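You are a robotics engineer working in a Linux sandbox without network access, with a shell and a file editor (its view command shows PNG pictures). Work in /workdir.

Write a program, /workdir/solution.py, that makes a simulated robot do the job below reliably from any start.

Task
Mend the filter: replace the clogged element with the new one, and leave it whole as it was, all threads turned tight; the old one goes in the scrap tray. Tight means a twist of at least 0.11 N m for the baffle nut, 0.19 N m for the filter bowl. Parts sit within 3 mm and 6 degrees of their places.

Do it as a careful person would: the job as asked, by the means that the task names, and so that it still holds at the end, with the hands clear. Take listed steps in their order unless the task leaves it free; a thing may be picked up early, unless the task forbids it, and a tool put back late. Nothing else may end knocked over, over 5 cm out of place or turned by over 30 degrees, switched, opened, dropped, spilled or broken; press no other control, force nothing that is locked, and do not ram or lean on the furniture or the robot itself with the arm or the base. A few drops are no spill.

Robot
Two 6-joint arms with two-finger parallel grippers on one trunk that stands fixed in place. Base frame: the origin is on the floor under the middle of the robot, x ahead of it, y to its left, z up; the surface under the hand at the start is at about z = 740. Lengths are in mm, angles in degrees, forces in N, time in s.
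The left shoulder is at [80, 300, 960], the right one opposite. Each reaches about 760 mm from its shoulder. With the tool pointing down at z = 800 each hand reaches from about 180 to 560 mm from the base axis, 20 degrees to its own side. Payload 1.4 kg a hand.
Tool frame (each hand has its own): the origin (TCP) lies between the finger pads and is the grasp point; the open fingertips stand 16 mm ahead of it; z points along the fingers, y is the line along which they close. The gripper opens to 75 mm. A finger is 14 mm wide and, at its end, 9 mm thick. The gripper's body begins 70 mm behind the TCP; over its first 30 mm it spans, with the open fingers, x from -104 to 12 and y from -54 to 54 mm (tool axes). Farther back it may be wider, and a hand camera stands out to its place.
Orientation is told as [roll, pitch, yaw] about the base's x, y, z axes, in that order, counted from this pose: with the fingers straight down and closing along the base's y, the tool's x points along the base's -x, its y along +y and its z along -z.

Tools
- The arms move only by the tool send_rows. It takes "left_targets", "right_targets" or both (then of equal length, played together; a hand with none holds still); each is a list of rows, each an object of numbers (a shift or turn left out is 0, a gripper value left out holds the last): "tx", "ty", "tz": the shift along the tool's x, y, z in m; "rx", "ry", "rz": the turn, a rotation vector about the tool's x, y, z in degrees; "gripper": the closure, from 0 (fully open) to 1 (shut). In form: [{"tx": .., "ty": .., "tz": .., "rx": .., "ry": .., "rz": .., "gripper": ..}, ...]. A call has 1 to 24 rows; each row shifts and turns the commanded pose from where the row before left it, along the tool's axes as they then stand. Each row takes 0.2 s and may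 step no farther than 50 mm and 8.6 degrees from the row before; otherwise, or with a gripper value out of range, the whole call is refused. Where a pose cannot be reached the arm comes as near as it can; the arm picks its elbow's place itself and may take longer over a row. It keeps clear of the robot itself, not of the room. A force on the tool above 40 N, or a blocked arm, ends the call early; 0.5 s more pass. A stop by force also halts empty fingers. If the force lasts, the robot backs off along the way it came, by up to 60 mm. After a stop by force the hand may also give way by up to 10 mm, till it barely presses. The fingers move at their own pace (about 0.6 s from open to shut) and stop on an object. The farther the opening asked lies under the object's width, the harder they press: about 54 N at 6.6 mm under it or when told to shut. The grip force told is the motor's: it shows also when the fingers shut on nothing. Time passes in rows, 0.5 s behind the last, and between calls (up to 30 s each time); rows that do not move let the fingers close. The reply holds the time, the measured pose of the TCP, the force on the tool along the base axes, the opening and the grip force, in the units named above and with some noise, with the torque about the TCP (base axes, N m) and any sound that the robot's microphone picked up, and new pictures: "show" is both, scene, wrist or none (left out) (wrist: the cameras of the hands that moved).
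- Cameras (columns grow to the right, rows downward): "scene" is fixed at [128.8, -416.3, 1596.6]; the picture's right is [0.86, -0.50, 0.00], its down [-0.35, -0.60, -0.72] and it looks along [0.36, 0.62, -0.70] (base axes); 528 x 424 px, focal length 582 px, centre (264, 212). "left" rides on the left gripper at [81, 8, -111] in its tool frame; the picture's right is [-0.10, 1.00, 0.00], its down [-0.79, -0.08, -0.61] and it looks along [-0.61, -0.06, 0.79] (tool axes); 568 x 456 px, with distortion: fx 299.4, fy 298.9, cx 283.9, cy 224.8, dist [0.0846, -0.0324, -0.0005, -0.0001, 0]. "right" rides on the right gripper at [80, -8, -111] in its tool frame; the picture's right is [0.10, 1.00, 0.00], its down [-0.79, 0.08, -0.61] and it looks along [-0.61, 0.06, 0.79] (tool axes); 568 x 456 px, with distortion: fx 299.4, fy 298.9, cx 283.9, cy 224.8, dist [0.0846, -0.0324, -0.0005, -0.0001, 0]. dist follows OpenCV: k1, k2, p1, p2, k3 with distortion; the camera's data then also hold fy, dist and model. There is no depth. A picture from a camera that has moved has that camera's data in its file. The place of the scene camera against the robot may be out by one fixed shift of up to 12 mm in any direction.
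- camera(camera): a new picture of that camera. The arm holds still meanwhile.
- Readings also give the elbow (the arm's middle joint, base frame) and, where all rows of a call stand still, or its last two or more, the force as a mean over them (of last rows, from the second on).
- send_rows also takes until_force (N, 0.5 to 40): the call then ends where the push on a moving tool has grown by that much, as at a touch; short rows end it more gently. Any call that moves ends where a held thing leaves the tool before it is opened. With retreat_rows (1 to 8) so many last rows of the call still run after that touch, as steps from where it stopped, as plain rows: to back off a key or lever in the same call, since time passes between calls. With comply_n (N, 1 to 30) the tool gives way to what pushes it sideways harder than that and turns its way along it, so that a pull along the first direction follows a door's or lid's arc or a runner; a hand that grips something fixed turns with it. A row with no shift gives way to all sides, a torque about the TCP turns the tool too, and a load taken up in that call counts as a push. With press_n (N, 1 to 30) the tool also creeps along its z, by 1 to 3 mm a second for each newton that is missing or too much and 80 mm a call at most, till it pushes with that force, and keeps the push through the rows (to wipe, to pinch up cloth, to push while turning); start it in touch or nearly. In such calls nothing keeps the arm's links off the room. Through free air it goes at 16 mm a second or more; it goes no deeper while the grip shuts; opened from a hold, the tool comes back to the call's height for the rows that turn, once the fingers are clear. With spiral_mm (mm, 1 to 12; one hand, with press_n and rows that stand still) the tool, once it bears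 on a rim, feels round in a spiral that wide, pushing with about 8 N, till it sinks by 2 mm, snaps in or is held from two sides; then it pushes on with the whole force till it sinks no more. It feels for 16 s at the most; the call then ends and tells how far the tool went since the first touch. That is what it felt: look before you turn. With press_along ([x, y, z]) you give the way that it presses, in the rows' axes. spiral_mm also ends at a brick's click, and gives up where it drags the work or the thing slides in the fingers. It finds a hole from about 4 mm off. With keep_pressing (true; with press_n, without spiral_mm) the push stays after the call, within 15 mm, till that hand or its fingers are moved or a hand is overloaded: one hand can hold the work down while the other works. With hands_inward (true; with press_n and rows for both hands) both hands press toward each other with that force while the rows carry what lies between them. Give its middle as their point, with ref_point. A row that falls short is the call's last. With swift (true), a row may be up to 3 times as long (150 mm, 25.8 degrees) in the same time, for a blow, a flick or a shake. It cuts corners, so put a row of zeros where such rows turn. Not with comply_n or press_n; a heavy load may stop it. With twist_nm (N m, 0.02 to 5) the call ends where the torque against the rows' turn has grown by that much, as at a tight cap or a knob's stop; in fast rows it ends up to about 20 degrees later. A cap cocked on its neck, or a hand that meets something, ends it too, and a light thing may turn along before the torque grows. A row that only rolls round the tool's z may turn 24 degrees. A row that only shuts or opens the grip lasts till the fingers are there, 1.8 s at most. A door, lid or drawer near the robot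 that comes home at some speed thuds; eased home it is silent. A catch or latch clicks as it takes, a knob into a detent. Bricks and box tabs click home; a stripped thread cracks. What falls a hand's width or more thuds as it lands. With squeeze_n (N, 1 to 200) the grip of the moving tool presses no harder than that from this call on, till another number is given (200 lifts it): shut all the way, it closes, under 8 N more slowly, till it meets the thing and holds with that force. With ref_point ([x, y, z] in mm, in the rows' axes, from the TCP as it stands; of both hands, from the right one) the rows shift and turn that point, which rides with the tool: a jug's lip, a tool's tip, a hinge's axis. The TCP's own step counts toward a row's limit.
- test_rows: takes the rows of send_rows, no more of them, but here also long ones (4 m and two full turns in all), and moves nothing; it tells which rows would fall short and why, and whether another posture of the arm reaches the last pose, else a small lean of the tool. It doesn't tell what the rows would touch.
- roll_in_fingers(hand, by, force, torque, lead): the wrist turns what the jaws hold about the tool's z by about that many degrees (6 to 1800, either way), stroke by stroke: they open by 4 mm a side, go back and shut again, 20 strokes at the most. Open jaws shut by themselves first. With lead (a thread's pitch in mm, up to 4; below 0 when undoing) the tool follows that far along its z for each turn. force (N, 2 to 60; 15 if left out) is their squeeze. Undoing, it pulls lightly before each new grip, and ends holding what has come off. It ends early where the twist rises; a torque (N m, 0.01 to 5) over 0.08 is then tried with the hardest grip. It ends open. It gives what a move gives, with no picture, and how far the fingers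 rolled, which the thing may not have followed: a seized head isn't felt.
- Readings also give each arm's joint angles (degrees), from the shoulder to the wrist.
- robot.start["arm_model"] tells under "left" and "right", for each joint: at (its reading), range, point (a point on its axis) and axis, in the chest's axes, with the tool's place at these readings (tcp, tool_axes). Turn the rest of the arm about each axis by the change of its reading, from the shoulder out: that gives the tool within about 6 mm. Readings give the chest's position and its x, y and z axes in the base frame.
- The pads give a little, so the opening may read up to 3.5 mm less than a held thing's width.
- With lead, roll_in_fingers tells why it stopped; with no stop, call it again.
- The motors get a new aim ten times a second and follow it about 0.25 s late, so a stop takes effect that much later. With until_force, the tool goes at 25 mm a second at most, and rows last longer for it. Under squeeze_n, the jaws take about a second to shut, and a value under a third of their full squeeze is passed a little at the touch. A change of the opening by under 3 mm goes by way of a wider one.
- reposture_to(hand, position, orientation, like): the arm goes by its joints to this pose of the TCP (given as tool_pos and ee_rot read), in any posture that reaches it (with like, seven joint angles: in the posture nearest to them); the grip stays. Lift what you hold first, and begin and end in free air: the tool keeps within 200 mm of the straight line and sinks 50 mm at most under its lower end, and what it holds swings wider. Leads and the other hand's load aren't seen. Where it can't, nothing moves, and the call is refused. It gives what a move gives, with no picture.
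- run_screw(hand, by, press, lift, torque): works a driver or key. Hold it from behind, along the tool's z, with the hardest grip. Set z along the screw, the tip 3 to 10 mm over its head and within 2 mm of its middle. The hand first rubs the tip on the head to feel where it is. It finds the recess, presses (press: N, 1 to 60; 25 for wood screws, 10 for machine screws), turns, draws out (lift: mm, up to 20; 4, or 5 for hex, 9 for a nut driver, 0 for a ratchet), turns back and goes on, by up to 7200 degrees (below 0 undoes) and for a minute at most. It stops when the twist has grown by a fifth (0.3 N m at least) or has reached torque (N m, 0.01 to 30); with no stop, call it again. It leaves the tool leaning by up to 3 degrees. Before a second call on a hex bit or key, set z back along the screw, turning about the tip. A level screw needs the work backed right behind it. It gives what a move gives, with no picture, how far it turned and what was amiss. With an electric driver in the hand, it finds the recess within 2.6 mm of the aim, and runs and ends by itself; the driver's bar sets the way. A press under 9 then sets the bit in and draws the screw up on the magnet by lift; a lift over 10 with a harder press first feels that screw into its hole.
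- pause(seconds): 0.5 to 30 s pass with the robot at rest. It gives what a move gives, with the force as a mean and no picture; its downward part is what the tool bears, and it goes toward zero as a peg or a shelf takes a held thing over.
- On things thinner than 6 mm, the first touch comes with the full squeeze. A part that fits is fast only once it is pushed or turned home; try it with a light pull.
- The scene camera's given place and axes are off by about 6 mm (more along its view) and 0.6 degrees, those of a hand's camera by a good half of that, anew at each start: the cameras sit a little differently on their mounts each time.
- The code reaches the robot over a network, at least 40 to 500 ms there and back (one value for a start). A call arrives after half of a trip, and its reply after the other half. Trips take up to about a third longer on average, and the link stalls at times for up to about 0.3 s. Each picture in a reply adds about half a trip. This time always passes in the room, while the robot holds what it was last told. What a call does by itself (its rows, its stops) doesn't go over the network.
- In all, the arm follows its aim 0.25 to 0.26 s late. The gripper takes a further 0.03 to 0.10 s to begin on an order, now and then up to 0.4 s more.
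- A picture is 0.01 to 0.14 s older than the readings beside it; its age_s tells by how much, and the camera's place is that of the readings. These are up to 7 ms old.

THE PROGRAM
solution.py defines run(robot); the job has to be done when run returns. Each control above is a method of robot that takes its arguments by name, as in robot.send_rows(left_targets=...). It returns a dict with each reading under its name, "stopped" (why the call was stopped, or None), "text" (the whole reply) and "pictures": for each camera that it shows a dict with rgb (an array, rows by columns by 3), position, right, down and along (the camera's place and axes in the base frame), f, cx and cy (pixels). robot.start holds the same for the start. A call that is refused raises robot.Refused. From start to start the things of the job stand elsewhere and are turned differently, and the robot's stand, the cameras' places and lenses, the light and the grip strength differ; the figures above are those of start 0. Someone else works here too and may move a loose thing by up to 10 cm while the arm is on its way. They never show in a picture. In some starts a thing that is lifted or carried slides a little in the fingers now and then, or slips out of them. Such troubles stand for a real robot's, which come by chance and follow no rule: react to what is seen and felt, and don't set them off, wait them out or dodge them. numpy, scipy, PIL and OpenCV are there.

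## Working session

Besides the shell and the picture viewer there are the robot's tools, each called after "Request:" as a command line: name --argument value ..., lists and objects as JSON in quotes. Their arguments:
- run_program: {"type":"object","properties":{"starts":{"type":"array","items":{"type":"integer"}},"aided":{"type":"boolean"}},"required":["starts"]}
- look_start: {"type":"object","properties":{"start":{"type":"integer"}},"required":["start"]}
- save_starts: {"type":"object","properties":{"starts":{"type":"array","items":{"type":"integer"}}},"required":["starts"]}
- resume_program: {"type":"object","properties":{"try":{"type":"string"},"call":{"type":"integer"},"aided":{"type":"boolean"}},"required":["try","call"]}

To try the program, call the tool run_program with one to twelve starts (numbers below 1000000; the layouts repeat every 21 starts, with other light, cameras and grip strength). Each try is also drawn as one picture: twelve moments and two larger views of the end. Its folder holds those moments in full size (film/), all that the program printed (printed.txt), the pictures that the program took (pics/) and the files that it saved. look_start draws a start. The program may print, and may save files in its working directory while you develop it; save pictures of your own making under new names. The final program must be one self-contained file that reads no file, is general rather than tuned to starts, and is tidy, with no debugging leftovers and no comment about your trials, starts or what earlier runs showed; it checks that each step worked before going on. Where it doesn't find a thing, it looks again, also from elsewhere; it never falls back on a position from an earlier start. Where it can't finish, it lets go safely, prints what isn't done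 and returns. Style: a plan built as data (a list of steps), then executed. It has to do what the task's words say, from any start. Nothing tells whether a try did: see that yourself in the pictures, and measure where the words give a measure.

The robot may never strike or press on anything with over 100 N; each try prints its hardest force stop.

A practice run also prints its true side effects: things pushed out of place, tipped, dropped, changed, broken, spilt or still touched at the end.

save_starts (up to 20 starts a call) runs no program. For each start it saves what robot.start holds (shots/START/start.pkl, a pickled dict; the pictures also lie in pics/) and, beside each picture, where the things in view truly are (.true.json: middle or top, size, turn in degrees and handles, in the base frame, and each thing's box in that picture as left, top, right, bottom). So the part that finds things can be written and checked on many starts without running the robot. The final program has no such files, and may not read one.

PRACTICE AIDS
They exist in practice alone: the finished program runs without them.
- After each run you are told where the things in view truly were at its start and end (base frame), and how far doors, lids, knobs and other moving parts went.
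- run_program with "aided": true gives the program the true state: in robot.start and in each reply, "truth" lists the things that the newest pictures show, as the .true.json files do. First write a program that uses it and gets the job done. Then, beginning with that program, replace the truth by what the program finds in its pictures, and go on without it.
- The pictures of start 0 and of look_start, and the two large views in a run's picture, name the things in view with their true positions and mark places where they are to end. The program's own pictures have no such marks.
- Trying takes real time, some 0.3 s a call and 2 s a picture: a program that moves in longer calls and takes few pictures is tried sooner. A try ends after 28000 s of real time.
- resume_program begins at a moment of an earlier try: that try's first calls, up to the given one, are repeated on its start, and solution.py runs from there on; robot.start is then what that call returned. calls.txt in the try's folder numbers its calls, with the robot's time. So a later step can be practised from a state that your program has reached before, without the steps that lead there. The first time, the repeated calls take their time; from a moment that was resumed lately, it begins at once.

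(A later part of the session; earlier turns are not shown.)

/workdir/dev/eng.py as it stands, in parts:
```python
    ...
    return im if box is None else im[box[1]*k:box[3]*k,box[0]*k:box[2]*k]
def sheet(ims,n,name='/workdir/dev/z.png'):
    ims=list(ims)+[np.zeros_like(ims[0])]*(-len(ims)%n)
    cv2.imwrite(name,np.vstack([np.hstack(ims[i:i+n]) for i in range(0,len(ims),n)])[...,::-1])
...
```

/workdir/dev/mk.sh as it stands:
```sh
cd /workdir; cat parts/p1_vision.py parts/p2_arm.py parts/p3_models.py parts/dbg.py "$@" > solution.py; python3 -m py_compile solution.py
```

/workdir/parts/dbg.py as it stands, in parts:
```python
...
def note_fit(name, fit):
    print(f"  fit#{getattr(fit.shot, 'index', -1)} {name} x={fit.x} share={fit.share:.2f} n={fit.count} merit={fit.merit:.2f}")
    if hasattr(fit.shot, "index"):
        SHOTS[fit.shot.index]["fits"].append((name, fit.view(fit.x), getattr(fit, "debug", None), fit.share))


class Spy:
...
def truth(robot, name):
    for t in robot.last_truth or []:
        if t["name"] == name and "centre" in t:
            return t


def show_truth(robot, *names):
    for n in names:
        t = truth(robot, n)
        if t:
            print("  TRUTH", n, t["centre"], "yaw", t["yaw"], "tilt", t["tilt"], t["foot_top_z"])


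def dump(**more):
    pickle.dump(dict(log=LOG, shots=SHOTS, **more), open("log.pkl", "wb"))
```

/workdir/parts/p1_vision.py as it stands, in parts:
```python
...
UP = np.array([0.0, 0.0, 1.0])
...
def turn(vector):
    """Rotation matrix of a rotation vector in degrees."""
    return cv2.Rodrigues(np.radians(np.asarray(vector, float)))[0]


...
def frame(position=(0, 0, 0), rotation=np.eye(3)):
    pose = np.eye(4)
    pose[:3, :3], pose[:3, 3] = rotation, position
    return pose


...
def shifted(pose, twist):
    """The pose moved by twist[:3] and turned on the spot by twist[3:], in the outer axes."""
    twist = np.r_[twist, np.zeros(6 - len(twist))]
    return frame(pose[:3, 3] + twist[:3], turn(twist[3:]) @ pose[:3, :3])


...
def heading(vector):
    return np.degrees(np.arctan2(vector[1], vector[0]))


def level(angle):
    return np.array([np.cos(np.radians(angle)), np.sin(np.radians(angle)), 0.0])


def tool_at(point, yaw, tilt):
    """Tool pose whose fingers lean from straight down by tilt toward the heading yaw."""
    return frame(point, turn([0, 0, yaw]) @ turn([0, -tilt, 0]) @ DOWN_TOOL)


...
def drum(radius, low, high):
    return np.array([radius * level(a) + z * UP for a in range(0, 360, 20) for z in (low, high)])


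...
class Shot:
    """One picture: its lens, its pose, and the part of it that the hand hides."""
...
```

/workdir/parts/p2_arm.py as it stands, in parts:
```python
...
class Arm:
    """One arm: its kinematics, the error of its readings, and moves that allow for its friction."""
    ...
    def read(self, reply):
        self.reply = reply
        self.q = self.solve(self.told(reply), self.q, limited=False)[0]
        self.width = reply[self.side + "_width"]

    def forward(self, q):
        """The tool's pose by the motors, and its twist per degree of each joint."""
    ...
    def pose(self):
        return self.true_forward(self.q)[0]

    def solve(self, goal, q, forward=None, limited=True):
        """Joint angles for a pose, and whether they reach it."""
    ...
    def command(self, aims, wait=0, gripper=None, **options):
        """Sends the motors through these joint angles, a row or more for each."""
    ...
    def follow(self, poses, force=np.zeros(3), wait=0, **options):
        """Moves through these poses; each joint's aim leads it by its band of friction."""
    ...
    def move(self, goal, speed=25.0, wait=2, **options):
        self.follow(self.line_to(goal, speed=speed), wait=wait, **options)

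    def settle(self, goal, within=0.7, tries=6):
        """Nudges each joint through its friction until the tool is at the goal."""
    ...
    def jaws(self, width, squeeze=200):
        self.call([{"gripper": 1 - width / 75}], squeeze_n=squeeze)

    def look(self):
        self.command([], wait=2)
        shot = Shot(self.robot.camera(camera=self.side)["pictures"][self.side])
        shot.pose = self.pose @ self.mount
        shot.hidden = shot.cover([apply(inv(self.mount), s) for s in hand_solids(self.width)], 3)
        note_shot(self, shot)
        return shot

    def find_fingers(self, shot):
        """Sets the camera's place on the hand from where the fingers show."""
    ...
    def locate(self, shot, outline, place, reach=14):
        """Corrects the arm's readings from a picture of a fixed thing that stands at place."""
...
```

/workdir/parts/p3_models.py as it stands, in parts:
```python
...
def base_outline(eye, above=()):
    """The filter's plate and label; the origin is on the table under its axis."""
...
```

```bash
cd /workdir; D=$(ls -d runs/* | tail -1); cut -c1-200 $D/printed.txt
```

```text
  t=1.8 l p=[396.1 301.5 932.1] lead=[ 0.01 -1.2  -1.21  0.7  -0.    0.01] F=[-0.3, -0.1, -0.3] T=[0.02, -0.01, 0.0] w=75.0 g=0.1  
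  t=4.2 l p=[392.99 160.7  929.  ] lead=[-0.05  0.04 -0.82 -0.84  0.82  0.23] F=[-0.1, 0.6, -0.2] T=[-0.03, 0.01, 0.01] w=75.0 g=0.1  
  t=5.4 l p=[393.2 160.7 929. ] lead=[-0.03 -0.01 -0.76 -0.86  0.82  0.24] F=[-1.1, 1.1, 0.2] T=[0.0, 0.01, 0.0] w=75.0 g=0.1  
  fit#0 fingers x=[-2.18 -0.03  4.78 -0.02  0.18  0.43] share=1.00 n=78 merit=0.94
  t=7.9 l p=[431.19 148.2  866.79] lead=[-0.11 -1.38  0.61 -0.83  0.56  0.37] F=[1.7, -0.7, -0.5] T=[0.01, 0.03, -0.03] w=75.0 g=0.0  
  t=9.1 l p=[431.9 147.9 867.1] lead=[-0.11 -1.37  0.61 -0.64  0.56  0.36] F=[1.6, -1.4, 0.7] T=[0.0, 0.06, -0.01] w=75.0 g=0.0  
  fit#1 locate x=[-2.83 -2.18  3.46 -0.26 -1.45  1.56] share=0.99 n=135 merit=0.85
  t=11.5 l p=[457.33 137.07 841.22] lead=[-0.25  1.12 -1.63 -0.35 -0.79 -0.62] F=[-1.9, 0.1, 0.4] T=[0.02, 0.01, 0.03] w=75.0 g=0.0  
  t=12.9 l p=[464.51 134.16 847.84] lead=[-0.17  0.6  -1.26  0.72 -0.92 -0.59] F=[-1.3, 0.0, 1.0] T=[0.0, -0.03, 0.05] w=75.0 g=0.1  
  t=14.3 l p=[460.71 133.87 845.43] lead=[-0.16  0.85  0.5   0.83 -0.65 -0.26] F=[1.0, -0.1, 0.3] T=[0.02, -0.02, 0.03] w=75.0 g=0.1  
  t=15.7 l p=[460.91 134.77 845.23] lead=[-0.24  0.88 -0.56  0.84  0.52 -0.19] F=[-1.4, 0.9, -0.2] T=[-0.04, 0.0, 0.0] w=75.0 g=0.1  
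  t=16.9 l p=[460.91 134.77 845.23] lead=[-0.24  0.88 -0.56  0.84  0.52 -0.19] F=[-0.3, -0.2, 0.4] T=[0.0, 0.0, -0.02] w=75.0 g=0.0  
  fit#2 locate x=[ 0.65 -0.01  0.13 -0.03 -0.03  0.13] share=0.98 n=118 merit=0.79
  t=19.3 l p=[495.93 118.56 845.8 ] lead=[-0.02  1.57 -1.43  0.94  0.22 -0.18] F=[-2.1, 1.0, -1.6] T=[0.01, -0.05, -0.02] w=75.0 g=0.0  
  t=20.7 l p=[497.64 119.95 845.  ] lead=[-0.18  1.47 -1.2   0.58  0.6  -0.05] F=[-2.4, 0.3, -0.1] T=[-0.04, -0.01, -0.02] w=75.0 g=0.0  
  t=21.9 l p=[497.74 119.95 845.  ] lead=[-0.17  1.38 -1.02  0.39  0.59 -0.05] F=[-2.0, 0.9, -0.5] T=[-0.05, 0.02, 0.01] w=75.0 g=0.0  
  fit#3 locate x=[-0.28 -0.19  0.1   0.16 -0.08  0.11] share=0.95 n=92 merit=0.77
  t=23.9 l p=[497.16 118.66 845.3 ] lead=[-0.14  0.06 -0.08  0.12 -0.01 -0.04] F=[0.8, -1.2, -0.3] T=[0.02, -0.01, 0.01] w=75.0 g=0.0  
  t=26.1 l p=[497.07 118.56 845.2 ] lead=[-0.15  0.06 -0.11  0.14  0.03  0.05] F=[1.1, 0.0, 0.1] T=[-0.06, 0.1, -0.03] w=46.2 g=27.9  
  t=27.5 l p=[497.07 118.56 845.2 ] lead=[-0.15  0.06 -0.11  0.14  0.03  0.05] F=[1.2, -0.5, 1.5] T=[-0.05, 0.08, -0.04] w=46.2 g=27.6  
  t=28.8 l p=[497.07 118.56 845.2 ] lead=[-0.15  0.06 -0.11  0.14  0.03  0.05] F=[1.1, 0.2, -0.4] T=[-0.03, 0.12, -0.04] w=46.2 g=27.6  
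  fit#4 locate x=[ 0.51  1.31 -0.1   0.12 -0.03  0.1 ] share=0.96 n=93 merit=0.74
stiffness
  t=31.3 l p=[496.26 117.38 845.3 ] lead=[ 2.55  0.15 -0.23  0.19 -0.32 -0.04] F=[4.3, 6.3, 0.5] T=[-0.97, 0.52, -0.19] w=46.2 g=28.3  
  t=32.9 l p=[496.26 117.37 845.3 ] lead=[ 2.52  0.15 -0.23  0.2  -0.44 -0.08] F=[4.8, 6.2, 0.1] T=[-1.01, 0.58, -0.26] w=46.2 g=28.9  
  t=34.9 l p=[498.98 123.57 845.  ] lead=[-2.46  0.07 -0.18  0.2   0.18 -0.05] F=[0.3, -6.7, -0.2] T=[0.9, -0.25, 0.2] w=46.2 g=27.5  
  t=36.5 l p=[498.98 123.57 845.  ] lead=[-2.42  0.07 -0.17  0.19  0.29 -0.02] F=[-0.8, -7.5, 1.6] T=[0.86, -0.25, 0.28] w=46.2 g=28.0  
  t=37.8 l p=[497.46 119.88 845.1 ] lead=[ 0.1   0.08 -0.17  0.18  0.3   0.  ] F=[1.0, -1.1, 0.8] T=[0.14, 0.1, 0.09] w=46.2 g=27.6  
  t=39.5 l p=[497.27 119.67 844.  ] lead=[ 0.03  2.87 -0.02  0.05  0.16 -0.06] F=[-4.1, 2.3, 8.8] T=[-0.04, 0.13, 0.01] w=46.2 g=28.3  
  t=41.1 l p=[497.38 119.57 844.  ] lead=[ 0.06  2.84  0.03  0.03  0.28 -0.04] F=[-5.3, 2.0, 7.0] T=[-0.19, 0.03, -0.01] w=46.2 g=28.2  
  t=43.1 l p=[497.76 119.48 846.1 ] lead=[ 0.03 -2.84 -0.08  0.11  0.17 -0.06] F=[4.7, -1.1, -4.1] T=[-0.09, -0.03, -0.03] w=46.2 g=27.5  
  t=44.8 l p=[497.67 119.47 846.1 ] lead=[ 0.03 -2.76 -0.25  0.3   0.18 -0.07] F=[4.6, -1.4, -4.4] T=[-0.06, 0.05, -0.02] w=46.2 g=28.0  
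  t=46.0 l p=[497.57 119.77 845.2 ] lead=[ 0.09  0.06 -0.12  0.15  0.25 -0.1 ] F=[1.1, -0.5, -0.6] T=[0.02, 0.19, -0.01] w=46.2 g=27.4  
  t=47.8 l p=[496.87 119.77 844.49] lead=[ 0.03  0.68  1.43  1.79  0.2  -0.07] F=[2.2, -0.7, 5.9] T=[0.14, 0.29, 0.03] w=46.2 g=27.7  
  t=49.3 l p=[496.87 119.77 844.49] lead=[ 0.03  0.68  1.43  1.79  0.2  -0.07] F=[2.8, -1.2, 6.6] T=[0.2, 0.28, -0.09] w=46.2 g=27.4  
  t=51.5 l p=[498.07 119.87 845.6 ] lead=[ 0.08 -0.12 -2.64 -0.34  0.14 -0.1 ] F=[-3.7, 1.8, -5.1] T=[-0.05, -0.35, -0.02] w=46.2 g=27.7  
  t=53.1 l p=[498.07 119.87 845.6 ] lead=[ 0.08 -0.12 -2.64 -0.34  0.14 -0.1 ] F=[-3.6, 1.0, -5.0] T=[-0.17, -0.24, -0.03] w=46.2 g=27.7  
  t=54.3 l p=[497.67 119.77 845.  ] lead=[ 0.06 -0.18  0.34 -0.36  0.17 -0.03] F=[-0.1, -0.1, 1.1] T=[-0.14, -0.06, 0.01] w=46.2 g=27.9  
  t=56.1 l p=[496.97 120.07 845.  ] lead=[ 0.06 -0.17  0.38  4.38  0.17 -0.03] F=[2.8, -0.7, 0.9] T=[-0.16, -0.09, -0.06] w=46.2 g=27.4  
  t=57.8 l p=[496.87 120.07 845.  ] lead=[ 0.05 -0.15  0.35  4.39  0.16 -0.04] F=[3.7, -1.3, 0.6] T=[-0.11, -0.05, -0.03] w=46.2 g=27.9  
  t=59.8 l p=[498.17 119.17 845.01] lead=[ 0.01 -0.18  0.27 -5.1   0.16 -0.08] F=[-1.8, 1.5, 2.8] T=[0.0, 0.34, -0.04] w=46.2 g=27.3  
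  t=61.4 l p=[498.17 119.07 845.  ] lead=[-0.   -0.19  0.28 -5.1   0.15 -0.09] F=[-1.3, 1.6, 2.6] T=[-0.18, 0.36, -0.09] w=46.2 g=27.7  
  t=62.6 l p=[497.67 119.67 844.8 ] lead=[ 0.07 -0.14  0.18 -0.15  0.24 -0.11] F=[-1.0, 0.8, 2.5] T=[-0.21, 0.11, -0.08] w=46.2 g=27.9  
  t=64.4 l p=[498.07 120.67 845.  ] lead=[ 0.03 -0.17  0.33 -0.35  4.76 -0.05] F=[-1.5, -0.4, 0.3] T=[-0.57, 0.16, -0.2] w=46.2 g=27.7  
  t=66.0 l p=[498.07 120.67 845.  ] lead=[ 0.03 -0.17  0.33 -0.35  4.76 -0.05] F=[-0.1, 0.7, 0.6] T=[-0.64, 0.15, -0.22] w=46.2 g=28.1  
  t=68.1 l p=[496.96 118.48 845.31] lead=[ 0.02 -0.13  0.33 -0.42 -4.45 -0.07] F=[-0.3, 0.3, 0.4] T=[0.38, -0.26, 0.2] w=46.2 g=27.7  
  t=69.7 l p=[496.97 118.48 845.3 ] lead=[ 0.05 -0.14  0.34 -0.42 -4.33 -0.04] F=[1.8, 0.9, -1.3] T=[0.46, -0.23, 0.25] w=46.2 g=27.4  
  t=70.8 l p=[497.67 119.37 845.1 ] lead=[ 0.05 -0.13  0.25 -0.23  0.27 -0.04] F=[-0.1, 0.1, 0.1] T=[0.11, -0.06, 0.11] w=46.2 g=27.7  
  t=72.6 l p=[497.67 119.57 845.1 ] lead=[ 0.05 -0.19  0.37 -0.39  0.18  1.29] F=[-0.2, -0.2, 0.0] T=[0.08, -0.05, -0.15] w=46.2 g=27.7  
  t=74.2 l p=[497.67 119.57 845.1 ] lead=[ 0.05 -0.19  0.37 -0.39  0.18  1.29] F=[-0.6, 1.0, 0.9] T=[0.03, -0.04, -0.15] w=46.2 g=27.1  
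  t=76.0 l p=[497.77 119.67 845.1 ] lead=[ 0.06 -0.13  0.25 -0.23  0.22 -1.45] F=[0.5, -0.5, 0.8] T=[-0.03, 0.08, 0.14] w=46.2 g=27.2  
  t=77.7 l p=[497.77 119.67 845.1 ] lead=[ 0.06 -0.13  0.25 -0.23  0.22 -1.45] F=[1.1, 0.0, 0.4] T=[-0.05, 0.08, 0.12] w=46.2 g=27.8  
  t=78.9 l p=[497.57 119.77 845.3 ] lead=[ 0.05 -0.13  0.33 -0.41  0.17 -0.04] F=[0.3, 0.0, 0.1] T=[-0.07, 0.05, 0.08] w=46.2 g=27.6  
  TRUTH filter bowl [498.0, 120.0, 844.0] yaw -90.0 tilt 0 [798.0, 890.0]
```

```bash
cd /workdir; cat > dev/lib.py <<'E'
import pickle,sys,glob
for f in sorted(glob.glob('/workdir/parts/p*.py'))+['/workdir/parts/dbg.py']: exec(compile(open(f).read(),f,'exec'))
class Fake:
    def __init__(s,start): s.start=start
def start_of(n): return pickle.load(open(f'/workdir/shots/{n}/start.pkl','rb'))
def load(run):
    d=pickle.load(open(glob.glob(f'/workdir/runs/{run}*/log.pkl')[0],'rb'))
    return d
def shot_of(rec):
    v=rec['shot'];s=Shot(dict(rgb=v['rgb'],f=v['focal'][0],fy=v['focal'][1],cx=v['centre'][0],cy=v['centre'][1],dist=v['dist'],right=v['pose'][:3,0],down=v['pose'][:3,1],along=v['pose'][:3,2],position=v['pose'][:3,3]));s.hidden=v['hidden'];return s
def draw(rgb,Es,k=3,box=None,txt=''):
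    im=cv2.resize((255*(rgb/255)**.7).astype(np.uint8),None,fx=k,fy=k,interpolation=cv2.INTER_CUBIC)
    for uv,col in Es:
        for p in uv:
            if np.abs(p).max()<2000: cv2.circle(im,tuple(np.round(((p+.5)*k-.5)*8).astype(int)),7,col,-1,cv2.LINE_AA,3)
    im=im if box is None else im[int(box[1]*k):int(box[3]*k),int(box[0]*k):int(box[2]*k)].copy()
    cv2.putText(im,txt,(3,14),0,.5,(255,255,0),1);return im
def sheet(ims,n,name='/workdir/dev/z.png'):
    ims=list(ims)+[np.zeros_like(ims[0])]*(-len(ims)%n)
    cv2.imwrite(name,np.vstack([np.hstack(ims[i:i+n]) for i in range(0,len(ims),n)])[...,::-1])
def dots(debug):
    if debug is None: return []
    a,b,g=debug;return [(a[g],(0,255,0)),(a[~g],(255,0,0))]
E
cat > dev/sh.py <<'E'
# sh.py run ncols scale x0 y0 x1 y1 dots idx...
import sys;sys.path.insert(0,'/workdir/dev')
from lib import *
d=load(sys.argv[1]);n=int(sys.argv[2]);k=float(sys.argv[3]);box=list(map(int,sys.argv[4:8]));ims=[]
for i in map(int,sys.argv[9:]):
    r=d['shots'][i];ims.append(draw(r['shot']['rgb'],[e for f in r['fits'] for e in dots(f[2])] if sys.argv[8]=='1' else [],k,box,f"{i} t={r['time']}"))
sheet(ims,n)
E
cat > dev/t.py <<'E'
import sys;sys.path.insert(0,'dev')
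from lib import *
d=load('006');a=Arm(Fake(start_of(2)),'left');E=[];T=[]
for l in d['log']:
    r=l['reply']
    if r['time']>28 and 'left_mean force' in r:
        J=np.degrees(a.forward(l['q'])[1]);J[:3]/=1000;J[3:]=np.radians(J[3:])
        E.append(np.radians(l['aim']-l['q']));T.append(-J.T@np.r_[r['left_mean force'],r['left_ft_torque']])
E=np.array(E);T=np.array(T)
print(np.linalg.lstsq(np.c_[E,np.ones(len(E))],T,rcond=None)[0].T)
E
python3 dev/t.py
```

```text
[[ 67.47   1.41   2.37  -1.42  -4.21  -2.28   0.13]
 [ -0.3   40.78  56.09   2.28   0.33  -3.24   0.31]
 [ -0.9    6.04  55.42  10.2   -2.03  -5.5    0.26]
 [ -0.94 -11.43  19.66   8.64  -1.75  -2.11   0.08]
 [ -1.57   0.22  -0.02  -0.42   7.84  -0.68  -0.01]
 [  0.28  -0.51  -0.13   0.29  -0.97   6.75   0.01]]
```

```bash
cd /workdir; cat > dev/common.py <<'E'


def twist_now(a, sign):
    """torque about the vertical through the TCP, from the leads"""
    J = a.forward(a.q)[1].copy()
    J[:3] = np.degrees(J[:3]) / 1000
    tau = a.STIFFNESS * (a.aim_q - a.q)
    d = np.linalg.solve(J, [0, 0, 0, 0, 0, 1.0])
    fr = a.STIFFNESS * a.band
    return tau @ d, np.abs(d) @ fr, np.linalg.solve(J.T, tau)


def setup(robot, side):
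    t = truth(robot, "filter bowl")
    place = frame([*t["centre"][:2], 740], turn([0, 0, t["yaw"] + 90]))
    a = Arm(robot, side)
    C = place[:3, 3]
    yaw = heading(C - a.pivots[0])
    a.move(shifted(a.pose, [0, 0, 50]))
    a.move(tool_at(C - 110 * level(yaw) + 190 * UP, yaw, 10))
    s = a.look(); f = a.find_fingers(s); note_fit("fingers", f)
    a.move(tool_at(C - 70 * level(yaw) + 130 * UP, yaw, 30))
    a.locate(a.look(), whole_outline, place, 40)
    return a, place, C, yaw


def swing(a, point, y0, y1, tilt=30, rise=0, step=7.0, **kw):
    n = int(abs(y1 - y0) / step) + 1
    a.follow([tool_at(point + UP * rise * (i + 1) / n, y0 + (y1 - y0) * (i + 1) / n, tilt) for i in range(n)], **kw)
E
cat > dev/e2.py <<'E'


def run(robot):
    robot = Spy(robot)
    try:
        a, place, C, yaw = setup(robot, "left")
        goal = tool_at(C + 98 * UP, yaw, 30)
        a.move(goal); a.settle(goal)
        h = 0
        above = [drum(27, 55, 155)]
        base = lambda eye: base_outline(eye, above)
        last = yaw
        for k in range(14):
            print("stroke", k)
            P = C + (98 + h) * UP
            swing(a, P, last, yaw - 55, wait=2)
            a.locate(a.look(), base, place)
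            show_truth(robot, "filter bowl")
            a.settle(tool_at(P, yaw - 55, 30))
            a.jaws(0, 30)
            if k == 0:
                for y in range(-55, -35, 2):
                    swing(a, P, yaw + y, yaw + y + 2, wait=3); print("    twist", twist_now(a, 1))
                swing(a, P, yaw - 35, yaw + 55, wait=3)
            else:
                swing(a, P, yaw - 55, yaw + 55, wait=3)
            print("    twist", twist_now(a, 1))
            last = yaw + 55
            z0 = a.pose[2, 3]
            p0 = a.pose
            a.follow([shifted(p0, [0, 0, 4]), shifted(p0, [0, 0, 8])], wait=3)
            print("    rise", a.pose[2, 3] - z0)
            if a.pose[2, 3] - z0 > 4:
                break
            a.command([a.q], wait=1)
            a.jaws(75)
            h = truth(robot, "filter bowl")["centre"][2] - 844
        a.locate(a.look(), base, place)
        show_truth(robot, "filter bowl")
        for i in range(4):
            g = tool_at(C + (98 + h + 15 * (i + 1)) * UP, last, 30)
            a.move(g, speed=8); a.settle(g)
            a.locate(a.look(), base, place)
            show_truth(robot, "filter bowl", "baffle nut")
    finally:
        dump()
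E
sh dev/mk.sh dev/common.py dev/e2.py
```

```text
(no output)
```

Request:
run_program --starts '[2]' --aided true

```text
start 2: the program ran to its end; ended at 314 s after 181 calls; force stops 0; side effects: filter bowl is still touched; picture: runs/007_start2/film.png
truly, at the start (base frame, mm): element middle [556.0, -30.0, 756.0], turned -156.0 degrees; baffle nut middle [498.0, 120.0, 842.0], turned -90.0 degrees; filter bowl middle [498.0, 120.0, 844.0], turned -90.0 degrees; clogged element middle [498.0, 120.0, 820.0], turned -90.0 degrees; scrap tray top [528.0, 320.0, 744.0], turned -90.0 degrees; scrap tray middle [528.0, 320.0, 757.0], turned -90.0 degrees; feed cylinder middle [498.0, -533.0, 754.0], turned -90.0 degrees; pusher middle [588.0, -597.0, 752.0], turned -90.0 degrees
truly, at the end (base frame, mm): element middle [556.0, -30.0, 756.0], turned -156.0 degrees; baffle nut middle [498.0, 120.0, 842.0], turned -90.0 degrees; filter bowl middle [498.0, 121.0, 910.0], turned -76.0 degrees; clogged element middle [498.0, 120.0, 820.0], turned -90.0 degrees; scrap tray top [528.0, 320.0, 744.0], turned -90.0 degrees; scrap tray middle [528.0, 320.0, 757.0], turned -90.0 degrees; feed cylinder middle [498.0, -533.0, 754.0], turned -90.0 degrees; leaflet middle [805.0, 26.0, 873.0], turned -97.0 degrees; pusher middle [588.0, -597.0, 752.0], turned -90.0 degrees
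-0.02] w=52.0 g=26.8  
  t=295.3 l p=[497.91 120.08 873.99] lead=[-0.31 -0.77  1.29 -1.49  1.14 -0.13] F=[1.3, -1.4, -0.6] T=[-0.01, 0.02, 0.0] w=52.0 g=26.5  
  t=296.5 l p=[497.91 120.19 873.88] lead=[-0.32 -0.85  1.4  -1.61  1.08 -0.17] F=[1.1, -0.6, -0.2] T=[0.0, 0.02, -0.01] w=52.0 g=25.7  
  fit#14 locate x=[-0.29 -0.46  0.12 -0.13  0.08 -0.06] share=1.00 n=32 merit=0.93
  TRUTH filter bowl [499.0, 120.0, 882.0] yaw -76.0 tilt 1 [836.0, 929.0]
  TRUTH baffle nut [498.0, 120.0, 842.0] yaw -90.0 tilt 0 [836.0, 849.0]
  t=298.7 l p=[497.93 119.22 888.39] lead=[-0.28 -1.88  0.48 -0.62 -0.07 -0.56] F=[-1.0, -0.6, -1.7] T=[0.0, -0.06, 0.0] w=52.0 g=25.7  
  t=300.1 l p=[498.53 120.02 889.  ] lead=[-0.23 -2.36  1.41 -1.36  0.55 -0.22] F=[3.0, -1.6, -0.6] T=[0.03, 0.0, 0.02] w=52.0 g=26.4  
  t=301.3 l p=[498.63 120.12 889.1 ] lead=[-0.19 -2.27  1.29 -1.21  0.62 -0.14] F=[3.2, -1.9, -1.2] T=[0.03, 0.06, 0.0] w=52.0 g=26.5  
  fit#15 locate x=[-0.26 -0.03 -0.09  0.04  0.06 -0.01] share=1.00 n=19 merit=0.96
  TRUTH filter bowl [499.0, 120.0, 897.0] yaw -76.0 tilt 1 [851.0, 944.0]
  TRUTH baffle nut [498.0, 120.0, 842.0] yaw -90.0 tilt 0 [836.0, 849.0]
  t=303.5 l p=[496.44 118.51 899.98] lead=[ 0.07 -2.06  0.05 -0.33  0.61  0.02] F=[-1.1, -0.7, -1.7] T=[-0.03, -0.02, -0.03] w=52.0 g=25.7  
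  t=304.9 l p=[498.15 119.81 908.3 ] lead=[-0.18 -1.96  1.38 -1.32  0.68  0.01] F=[1.7, -2.3, -0.4] T=[0.0, 0.04, -0.02] w=52.0 g=26.5  
  t=306.3 l p=[497.04 119.31 902.79] lead=[-0.22  0.3   1.97 -2.03  0.72  0.01] F=[0.1, 0.9, -0.2] T=[0.0, 0.02, -0.06] w=52.0 g=26.2  
  t=307.8 l p=[497.44 120.12 899.19] lead=[-0.21 -1.15  1.57 -1.62  0.37  0.01] F=[1.7, -0.9, 0.2] T=[-0.03, 0.05, -0.04] w=52.0 g=26.1  
  t=309.2 l p=[497.03 120.62 901.49] lead=[-0.05 -1.57 -0.34 -0.    0.27  0.06] F=[-0.5, -0.2, -2.2] T=[0.0, -0.01, -0.01] w=52.0 g=26.3  
  t=310.6 l p=[496.44 119.41 901.89] lead=[ 0.06 -1.91  0.74 -0.85  0.52 -0.05] F=[0.9, -1.1, -0.8] T=[0.01, -0.01, 0.0] w=52.0 g=25.7  
  t=311.9 l p=[496.74 120.62 901.89] lead=[-0.18 -2.23  0.88 -1.29  0.24 -0.08] F=[1.8, -1.4, -0.3] T=[0.03, 0.03, -0.03] w=52.0 g=25.6  
  t=313.1 l p=[496.75 120.62 901.99] lead=[-0.18 -2.23  0.9  -1.31  0.24 -0.08] F=[2.0, -3.0, -1.3] T=[0.05, 0.06, -0.03] w=52.0 g=26.5  
  fit#16 locate x=[-0.15  0.15 -0.08  0.07  0.1  -0.05] share=1.00 n=12 merit=0.91
  TRUTH filter bowl [498.0, 121.0, 910.0] yaw -76.0 tilt 1 [863.0, 956.0]
  TRUTH baffle nut [498.0, 120.0, 842.0] yaw -90.0 tilt 0 [836.0, 849.0]
```

```bash
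cd /workdir; D=$(ls -d runs/* | tail -1); sed -n '/stroke 0/,/stroke 2/p' $D/printed.txt | cut -c1-170; grep -E "stroke|TRUTH|twist|rise|fit" $D/printed.txt | sed -n '/stroke 2/,$p' | cut -c1-150
```

```text
stroke 0
  t=19.3 l p=[497.51 120.25 837.21] lead=[-0.3   1.41 -1.57  1.4  -0.84 -0.88] F=[-2.8, 0.5, 0.4] T=[0.02, 0.0, -0.02] w=75.0 g=0.0  
  t=20.5 l p=[497.31 120.36 837.2 ] lead=[-0.3   1.31 -1.36  1.1  -0.85 -0.72] F=[-3.3, 0.8, 0.0] T=[0.0, -0.02, 0.01] w=75.0 g=0.1  
  fit#2 locate x=[ 0.38  0.01 -1.15 -0.19  0.04  0.18] share=1.00 n=21 merit=0.83
  TRUTH filter bowl [498.0, 120.0, 844.0] yaw -90.0 tilt 0 [798.0, 890.0]
  t=22.7 l p=[497.6  119.86 838.91] lead=[-0.19  1.45 -1.38  0.95 -0.9  -0.59] F=[-3.4, 0.8, -0.2] T=[0.07, -0.01, 0.01] w=75.0 g=0.1  
  t=24.2 l p=[497.8  119.76 836.2 ] lead=[-0.16  1.1  -0.46 -0.56 -0.69 -0.27] F=[-3.1, 1.5, 0.6] T=[0.01, 0.0, 0.04] w=75.0 g=0.1  
  t=25.6 l p=[497.81 120.06 836.5 ] lead=[-0.09 -1.05  0.71 -0.68  0.56  0.43] F=[1.4, -1.4, -0.5] T=[-0.01, 0.02, -0.02] w=75.0 g=0.1  
  t=27.0 l p=[496.51 120.06 835.  ] lead=[-0.13 -1.19  0.29 -0.39  0.53  0.15] F=[2.8, 0.0, 0.1] T=[-0.03, 0.05, -0.02] w=75.0 g=0.1  
  t=28.4 l p=[496.92 120.56 835.1 ] lead=[-0.14 -1.41 -0.85  0.61  0.41  0.12] F=[0.7, 0.0, -1.2] T=[-0.02, 0.01, -0.03] w=75.0 g=0.1  
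  t=29.8 l p=[495.81 118.86 835.5 ] lead=[-0.01 -1.54 -1.17  0.72  0.5   0.01] F=[0.1, -0.2, -1.0] T=[0.0, -0.03, -0.04] w=75.0 g=0.1  
  t=31.8 l p=[496.81 119.26 836.3 ] lead=[ 0.03 -1.48 -1.09  0.75  0.4   0.14] F=[0.5, -1.4, -0.2] T=[-0.09, -0.08, 0.0] w=51.1 g=26.8  
  t=33.5 l p=[497.22 121.05 835.6 ] lead=[-0.13 -1.25  0.5  -0.58  1.02  1.62] F=[4.6, -1.6, 0.7] T=[-0.02, 0.4, -0.38] w=51.1 g=26.8  
    twist (np.float64(1.2692764005547776), np.float64(1.209813979033579), array([-11.67,   2.22,   0.83,  -0.63,  -2.82,   1.27]))
  t=35.0 l p=[496.21 118.95 835.8 ] lead=[ 0.18 -1.25  0.56 -0.71  1.14  1.86] F=[2.8, 1.4, 1.3] T=[-0.02, 0.31, -0.35] w=51.1 g=27.3  
    twist (np.float64(1.3676041572668762), np.float64(1.178685148740445), array([-12.42,   1.4 ,   0.67,  -0.53,  -2.99,   1.37]))
  t=36.7 l p=[496.41 119.44 835.7 ] lead=[-0.01 -1.31  0.64 -0.83  1.27  2.15] F=[2.1, -0.1, 0.4] T=[-0.03, 0.12, -0.35] w=51.1 g=26.6  
    twist (np.float64(1.4864195341816024), np.float64(1.148381350606869), array([-13.35,   2.08,   0.56,  -0.69,  -3.23,   1.49]))
  t=38.4 l p=[496.21 119.03 835.71] lead=[ 0.2  -1.32  0.67 -0.85  1.23  2.07] F=[2.2, 1.0, 0.9] T=[-0.12, 0.02, -0.36] w=51.1 g=26.7  
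    twist (np.float64(1.4622850939588978), np.float64(1.1081022471765227), array([-13.65,   1.61,   0.55,  -0.63,  -3.29,   1.46]))
  t=40.0 l p=[496.31 119.42 835.61] lead=[ 0.15 -1.55  1.09 -1.4   1.46  2.71] F=[1.4, 0.6, -0.3] T=[-0.04, -0.23, -0.38] w=51.1 g=26.8  
    twist (np.float64(1.968838676202608), np.float64(1.083498319966627), array([-18.75,   2.67,  -0.28,  -1.05,  -4.58,   1.97]))
  t=41.6 l p=[496.1  119.21 835.61] lead=[ 0.18 -1.41  0.85 -1.04  1.1   1.79] F=[2.7, 0.0, 1.2] T=[0.08, 0.17, -0.3] w=51.1 g=26.7  
    twist (np.float64(1.4703076259171224), np.float64(1.0262617555048863), array([-15.49,   2.41,   0.27,  -0.87,  -3.74,   1.47]))
  t=43.3 l p=[496.1  119.3  835.51] lead=[ 0.03 -1.29  0.58 -0.72  1.17  1.74] F=[2.1, 1.0, 0.5] T=[0.03, 0.18, -0.26] w=51.1 g=26.7  
    twist (np.float64(1.1826731562474864), np.float64(0.9904595154660255), array([-12.01,   2.12,   0.92,  -0.65,  -2.87,   1.18]))
  t=44.9 l p=[496.   119.09 835.51] lead=[ 0.12 -1.49  0.99 -1.18  1.07  1.75] F=[1.6, -0.4, -0.1] T=[0.1, 0.08, -0.23] w=51.1 g=26.7  
    twist (np.float64(1.4699534318260987), np.float64(0.9499736327865598), array([-16.75,   3.1 ,   0.11,  -1.06,  -4.06,   1.47]))
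  t=46.5 l p=[496.3  119.98 835.21] lead=[ 0.01 -1.47  0.88 -1.03  1.11  1.65] F=[0.9, -0.7, 1.0] T=[0.1, -0.07, -0.26] w=51.1 g=26.0  
    twist (np.float64(1.3205620384157761), np.float64(0.9140740427015852), array([-15.41,   3.2 ,   0.49,  -0.99,  -3.71,   1.32]))
  t=48.2 l p=[495.9  119.17 835.11] lead=[ 0.16 -1.51  0.93 -1.1   1.11  1.63] F=[1.4, -1.3, 0.6] T=[0.06, -0.04, -0.19] w=51.1 g=26.5  
    twist (np.float64(1.324166643613454), np.float64(0.8765410656883738), array([-16.1 ,   3.03,   0.45,  -0.99,  -3.87,   1.32]))
  t=52.2 l p=[493.97 118.18 834.28] lead=[ 0.15  0.81 -0.94  0.34  1.61  1.2 ] F=[0.5, 0.8, -0.4] T=[0.11, 0.32, -0.03] w=51.1 g=26.1  
    twist (np.float64(1.2055185565522721), np.float64(1.0620709262181456), array([10.95, -7.74,  0.93,  1.81,  2.74,  1.21]))
  t=54.0 l p=[493.87 118.68 834.98] lead=[ 0.05 -1.61 -1.67  1.96 -0.01 -0.06] F=[1.7, 0.3, -5.4] T=[0.09, -0.04, 0.03] w=51.1 g=26.6  
    rise 0.6989741783513637
  t=55.2 l p=[493.78 118.68 834.48] lead=[-0.    0.   -0.13  0.17  0.03  0.1 ] F=[0.6, 0.4, -0.2] T=[0.08, 0.1, -0.04] w=51.1 g=26.1  
  t=56.5 l p=[493.88 118.88 834.38] lead=[ 0.03 -0.   -0.14  0.2   0.03  0.13] F=[-1.0, 0.5, 0.1] T=[0.01, -0.02, 0.02] w=74.9 g=0.1  
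stroke 1
  t=61.0 l p=[499.   119.85 839.92] lead=[-0.37  1.18 -0.71  0.74 -1.05 -0.84] F=[-2.2, 0.6, 0.1] T=[0.01, -0.01, 0.0] w=74.9 g=0.2  
  t=62.1 l p=[499.1  119.85 839.91] lead=[-0.36  1.12 -0.61  0.65 -1.03 -0.73] F=[-2.9, 0.4, 0.1] T=[0.01, 0.0, 0.03] w=74.9 g=0.0  
  fit#3 locate x=[ 0.34  0.02 -1.42 -0.25  0.06  0.16] share=1.00 n=21 merit=0.79
  TRUTH filter bowl [498.0, 120.0, 845.0] yaw 19.0 tilt 0 [799.0, 891.0]
  t=64.2 l p=[498.8  119.06 840.11] lead=[-0.41  0.52  0.82  0.22 -0.96 -0.86] F=[-1.7, -0.2, 0.7] T=[0.03, -0.02, 0.02] w=74.9 g=0.1  
  t=65.6 l p=[499.6  121.06 840.11] lead=[-0.26  0.32  1.   -0.42  0.41 -0.27] F=[-0.5, 0.1, 1.0] T=[-0.03, 0.01, -0.01] w=74.9 g=0.1  
  t=67.0 l p=[498.4  118.86 839.91] lead=[ 0.1   0.84  1.06 -0.13 -0.44 -0.17] F=[-0.4, -0.5, 0.6] T=[0.01, 0.0, 0.03] w=74.9 g=0.1  
  t=68.4 l p=[497.3  121.05 838.11] lead=[-0.08  0.83  0.88  0.41 -0.22 -0.08] F=[-0.3, -0.6, 0.0] T=[0.03, 0.02, 0.01] w=74.9 g=0.1  
  t=70.0 l p=[497.1  118.66 838.81] lead=[ 0.02  0.51 -0.76  0.38 -0.13 -0.13] F=[-3.6, 0.2, 0.3] T=[-0.01, -0.01, 0.01] w=74.9 g=0.0  
  t=71.4 l p=[498.4  119.16 839.51] lead=[-0.28  0.76 -0.64  0.45 -0.12 -0.12] F=[-2.1, 0.2, -0.2] T=[-0.02, -0.03, 0.02] w=74.9 g=0.1  
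  t=73.4 l p=[496.9  120.15 839.41] lead=[-0.13  0.71 -0.56 -0.08  0.16 -0.03] F=[-2.1, 1.7, 0.4] T=[-0.01, 0.08, 0.01] w=52.0 g=26.0  
  t=78.2 l p=[493.86 118.19 838.29] lead=[ 0.06  1.21 -0.97  0.09  1.32  0.9 ] F=[-3.2, 1.7, 0.0] T=[0.04, 0.1, -0.1] w=51.9 g=25.7  
    twist (np.float64(1.2700046684280026), np.float64(1.0807938194708893), array([13.13, -8.49,  0.22,  1.96,  3.19,  1.27]))
  t=80.0 l p=[494.06 118.59 839.18] lead=[ 0.11 -1.6  -1.63  2.    0.17  0.12] F=[0.3, 1.6, -7.2] T=[-0.05, -0.13, -0.07] w=51.9 g=25.4  
    rise 0.8887824226536623
  t=81.2 l p=[493.77 118.49 838.78] lead=[-0.03  0.01 -0.12  0.09 -0.01 -0.03] F=[2.6, 1.3, -2.9] T=[0.05, 0.06, -0.04] w=51.9 g=25.6  
  t=82.4 l p=[493.77 118.39 838.78] lead=[-0.04  0.   -0.1   0.08 -0.01 -0.04] F=[0.3, 1.0, -0.9] T=[-0.03, -0.02, -0.01] w=74.7 g=0.0  
stroke 2
stroke 2
  fit#4 locate x=[ 0.31  0.03 -1.25 -0.22  0.11  0.11] share=1.00 n=21 merit=0.83
  TRUTH filter bowl [498.0, 120.0, 845.0] yaw 129.0 tilt 0 [799.0, 891.0]
    twist (np.float64(1.362730257724555), np.float64(1.0653862243979082), array([13.07, -9.02,  0.86,  2.08,  3.26,  1.36]))
    rise 1.0889048115745936
stroke 3
  fit#5 locate x=[ 0.26 -0.01 -1.18 -0.12  0.15  0.24] share=0.95 n=19 merit=0.83
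  TRUTH filter bowl [498.0, 120.0, 846.0] yaw -122.0 tilt 0 [800.0, 892.0]
    twist (np.float64(1.0228897690416017), np.float64(1.073683622357355), array([ 9.95, -6.86, -0.29,  1.62,  2.34,  1.02]))
    rise 1.000516872750154
stroke 4
  fit#6 locate x=[ 0.3   0.01 -1.08 -0.13  0.05  0.15] share=0.95 n=19 merit=0.79
  TRUTH filter bowl [498.0, 120.0, 847.0] yaw -12.0 tilt 0 [801.0, 893.0]
    twist (np.float64(1.117315835946525), np.float64(1.0833137512183653), array([11.06, -7.69, -0.13,  1.78,  2.66,  1.12]))
    rise 0.8882416530807404
stroke 5
  fit#7 locate x=[-0.01  1.1  -1.85  1.02 -0.01  0.07] share=1.00 n=22 merit=0.80
  TRUTH filter bowl [498.0, 120.0, 847.0] yaw 97.0 tilt 0 [801.0, 893.0]
    twist (np.float64(1.252374013299746), np.float64(1.083268788514826), array([12.61, -8.35,  0.4 ,  1.92,  3.09,  1.25]))
    rise 1.201045532023386
stroke 6
  fit#8 locate x=[-0.02  1.13 -1.72  1.12 -0.04  0.02] share=1.00 n=22 merit=0.84
  TRUTH filter bowl [498.0, 120.0, 848.0] yaw -154.0 tilt 0 [802.0, 894.0]
    twist (np.float64(1.0483212032518516), np.float64(1.0756940927780836), array([ 9.78, -7.12, -0.21,  1.66,  2.32,  1.05]))
    rise 0.8890298445855933
stroke 7
  fit#9 locate x=[ 0.    1.1  -1.78  1.09 -0.02  0.13] share=0.95 n=21 merit=0.80
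  TRUTH filter bowl [498.0, 120.0, 848.0] yaw -45.0 tilt 0 [802.0, 894.0]
    twist (np.float64(1.3543227389898855), np.float64(1.0806824177421084), array([13.75, -9.09,  0.48,  2.09,  3.38,  1.35]))
    rise 1.1924596561343606
stroke 8
  fit#10 locate x=[-0.12  1.14 -1.47  1.11 -0.02 -0.02] share=1.00 n=21 merit=0.82
  TRUTH filter bowl [498.0, 120.0, 849.0] yaw 65.0 tilt 0 [803.0, 895.0]
    twist (np.float64(1.1493015612102975), np.float64(1.054226923175823), array([10.48, -7.76,  0.55,  1.84,  2.56,  1.15]))
    rise 0.6883414003991675
stroke 9
  fit#11 locate x=[-0.01  1.22 -1.66  1.13 -0.08 -0.04] share=1.00 n=20 merit=0.82
  TRUTH filter bowl [498.0, 120.0, 850.0] yaw 174.0 tilt 0 [804.0, 896.0]
    twist (np.float64(0.815456070995271), np.float64(1.0753669504232712), array([ 8.01, -5.83, -0.26,  1.41,  1.85,  0.82]))
    rise 4.790505717420615
  fit#12 locate x=[ 1.93  0.13 -1.03  0.25 -1.18  0.21] share=1.00 n=51 merit=0.93
  TRUTH filter bowl [496.0, 121.0, 855.0] yaw -76.0 tilt 1 [808.0, 901.0]
  fit#13 locate x=[ 0.03 -1.34  0.33 -0.15  0.06 -0.1 ] share=1.00 n=46 merit=0.90
  TRUTH filter bowl [496.0, 120.0, 866.0] yaw -76.0 tilt 1 [820.0, 912.0]
  TRUTH baffle nut [498.0, 120.0, 842.0] yaw -90.0 tilt 0 [836.0, 849.0]
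  fit#14 locate x=[-0.29 -0.46  0.12 -0.13  0.08 -0.06] share=1.00 n=32 merit=0.93
  TRUTH filter bowl [499.0, 120.0, 882.0] yaw -76.0 tilt 1 [836.0, 929.0]
  TRUTH baffle nut [498.0, 120.0, 842.0] yaw -90.0 tilt 0 [836.0, 849.0]
  fit#15 locate x=[-0.26 -0.03 -0.09  0.04  0.06 -0.01] share=1.00 n=19 merit=0.96
  TRUTH filter bowl [499.0, 120.0, 897.0] yaw -76.0 tilt 1 [851.0, 944.0]
  TRUTH baffle nut [498.0, 120.0, 842.0] yaw -90.0 tilt 0 [836.0, 849.0]
  fit#16 locate x=[-0.15  0.15 -0.08  0.07  0.1  -0.05] share=1.00 n=12 merit=0.91
  TRUTH filter bowl [498.0, 121.0, 910.0] yaw -76.0 tilt 1 [863.0, 956.0]
  TRUTH baffle nut [498.0, 120.0, 842.0] yaw -90.0 tilt 0 [836.0, 849.0]
```

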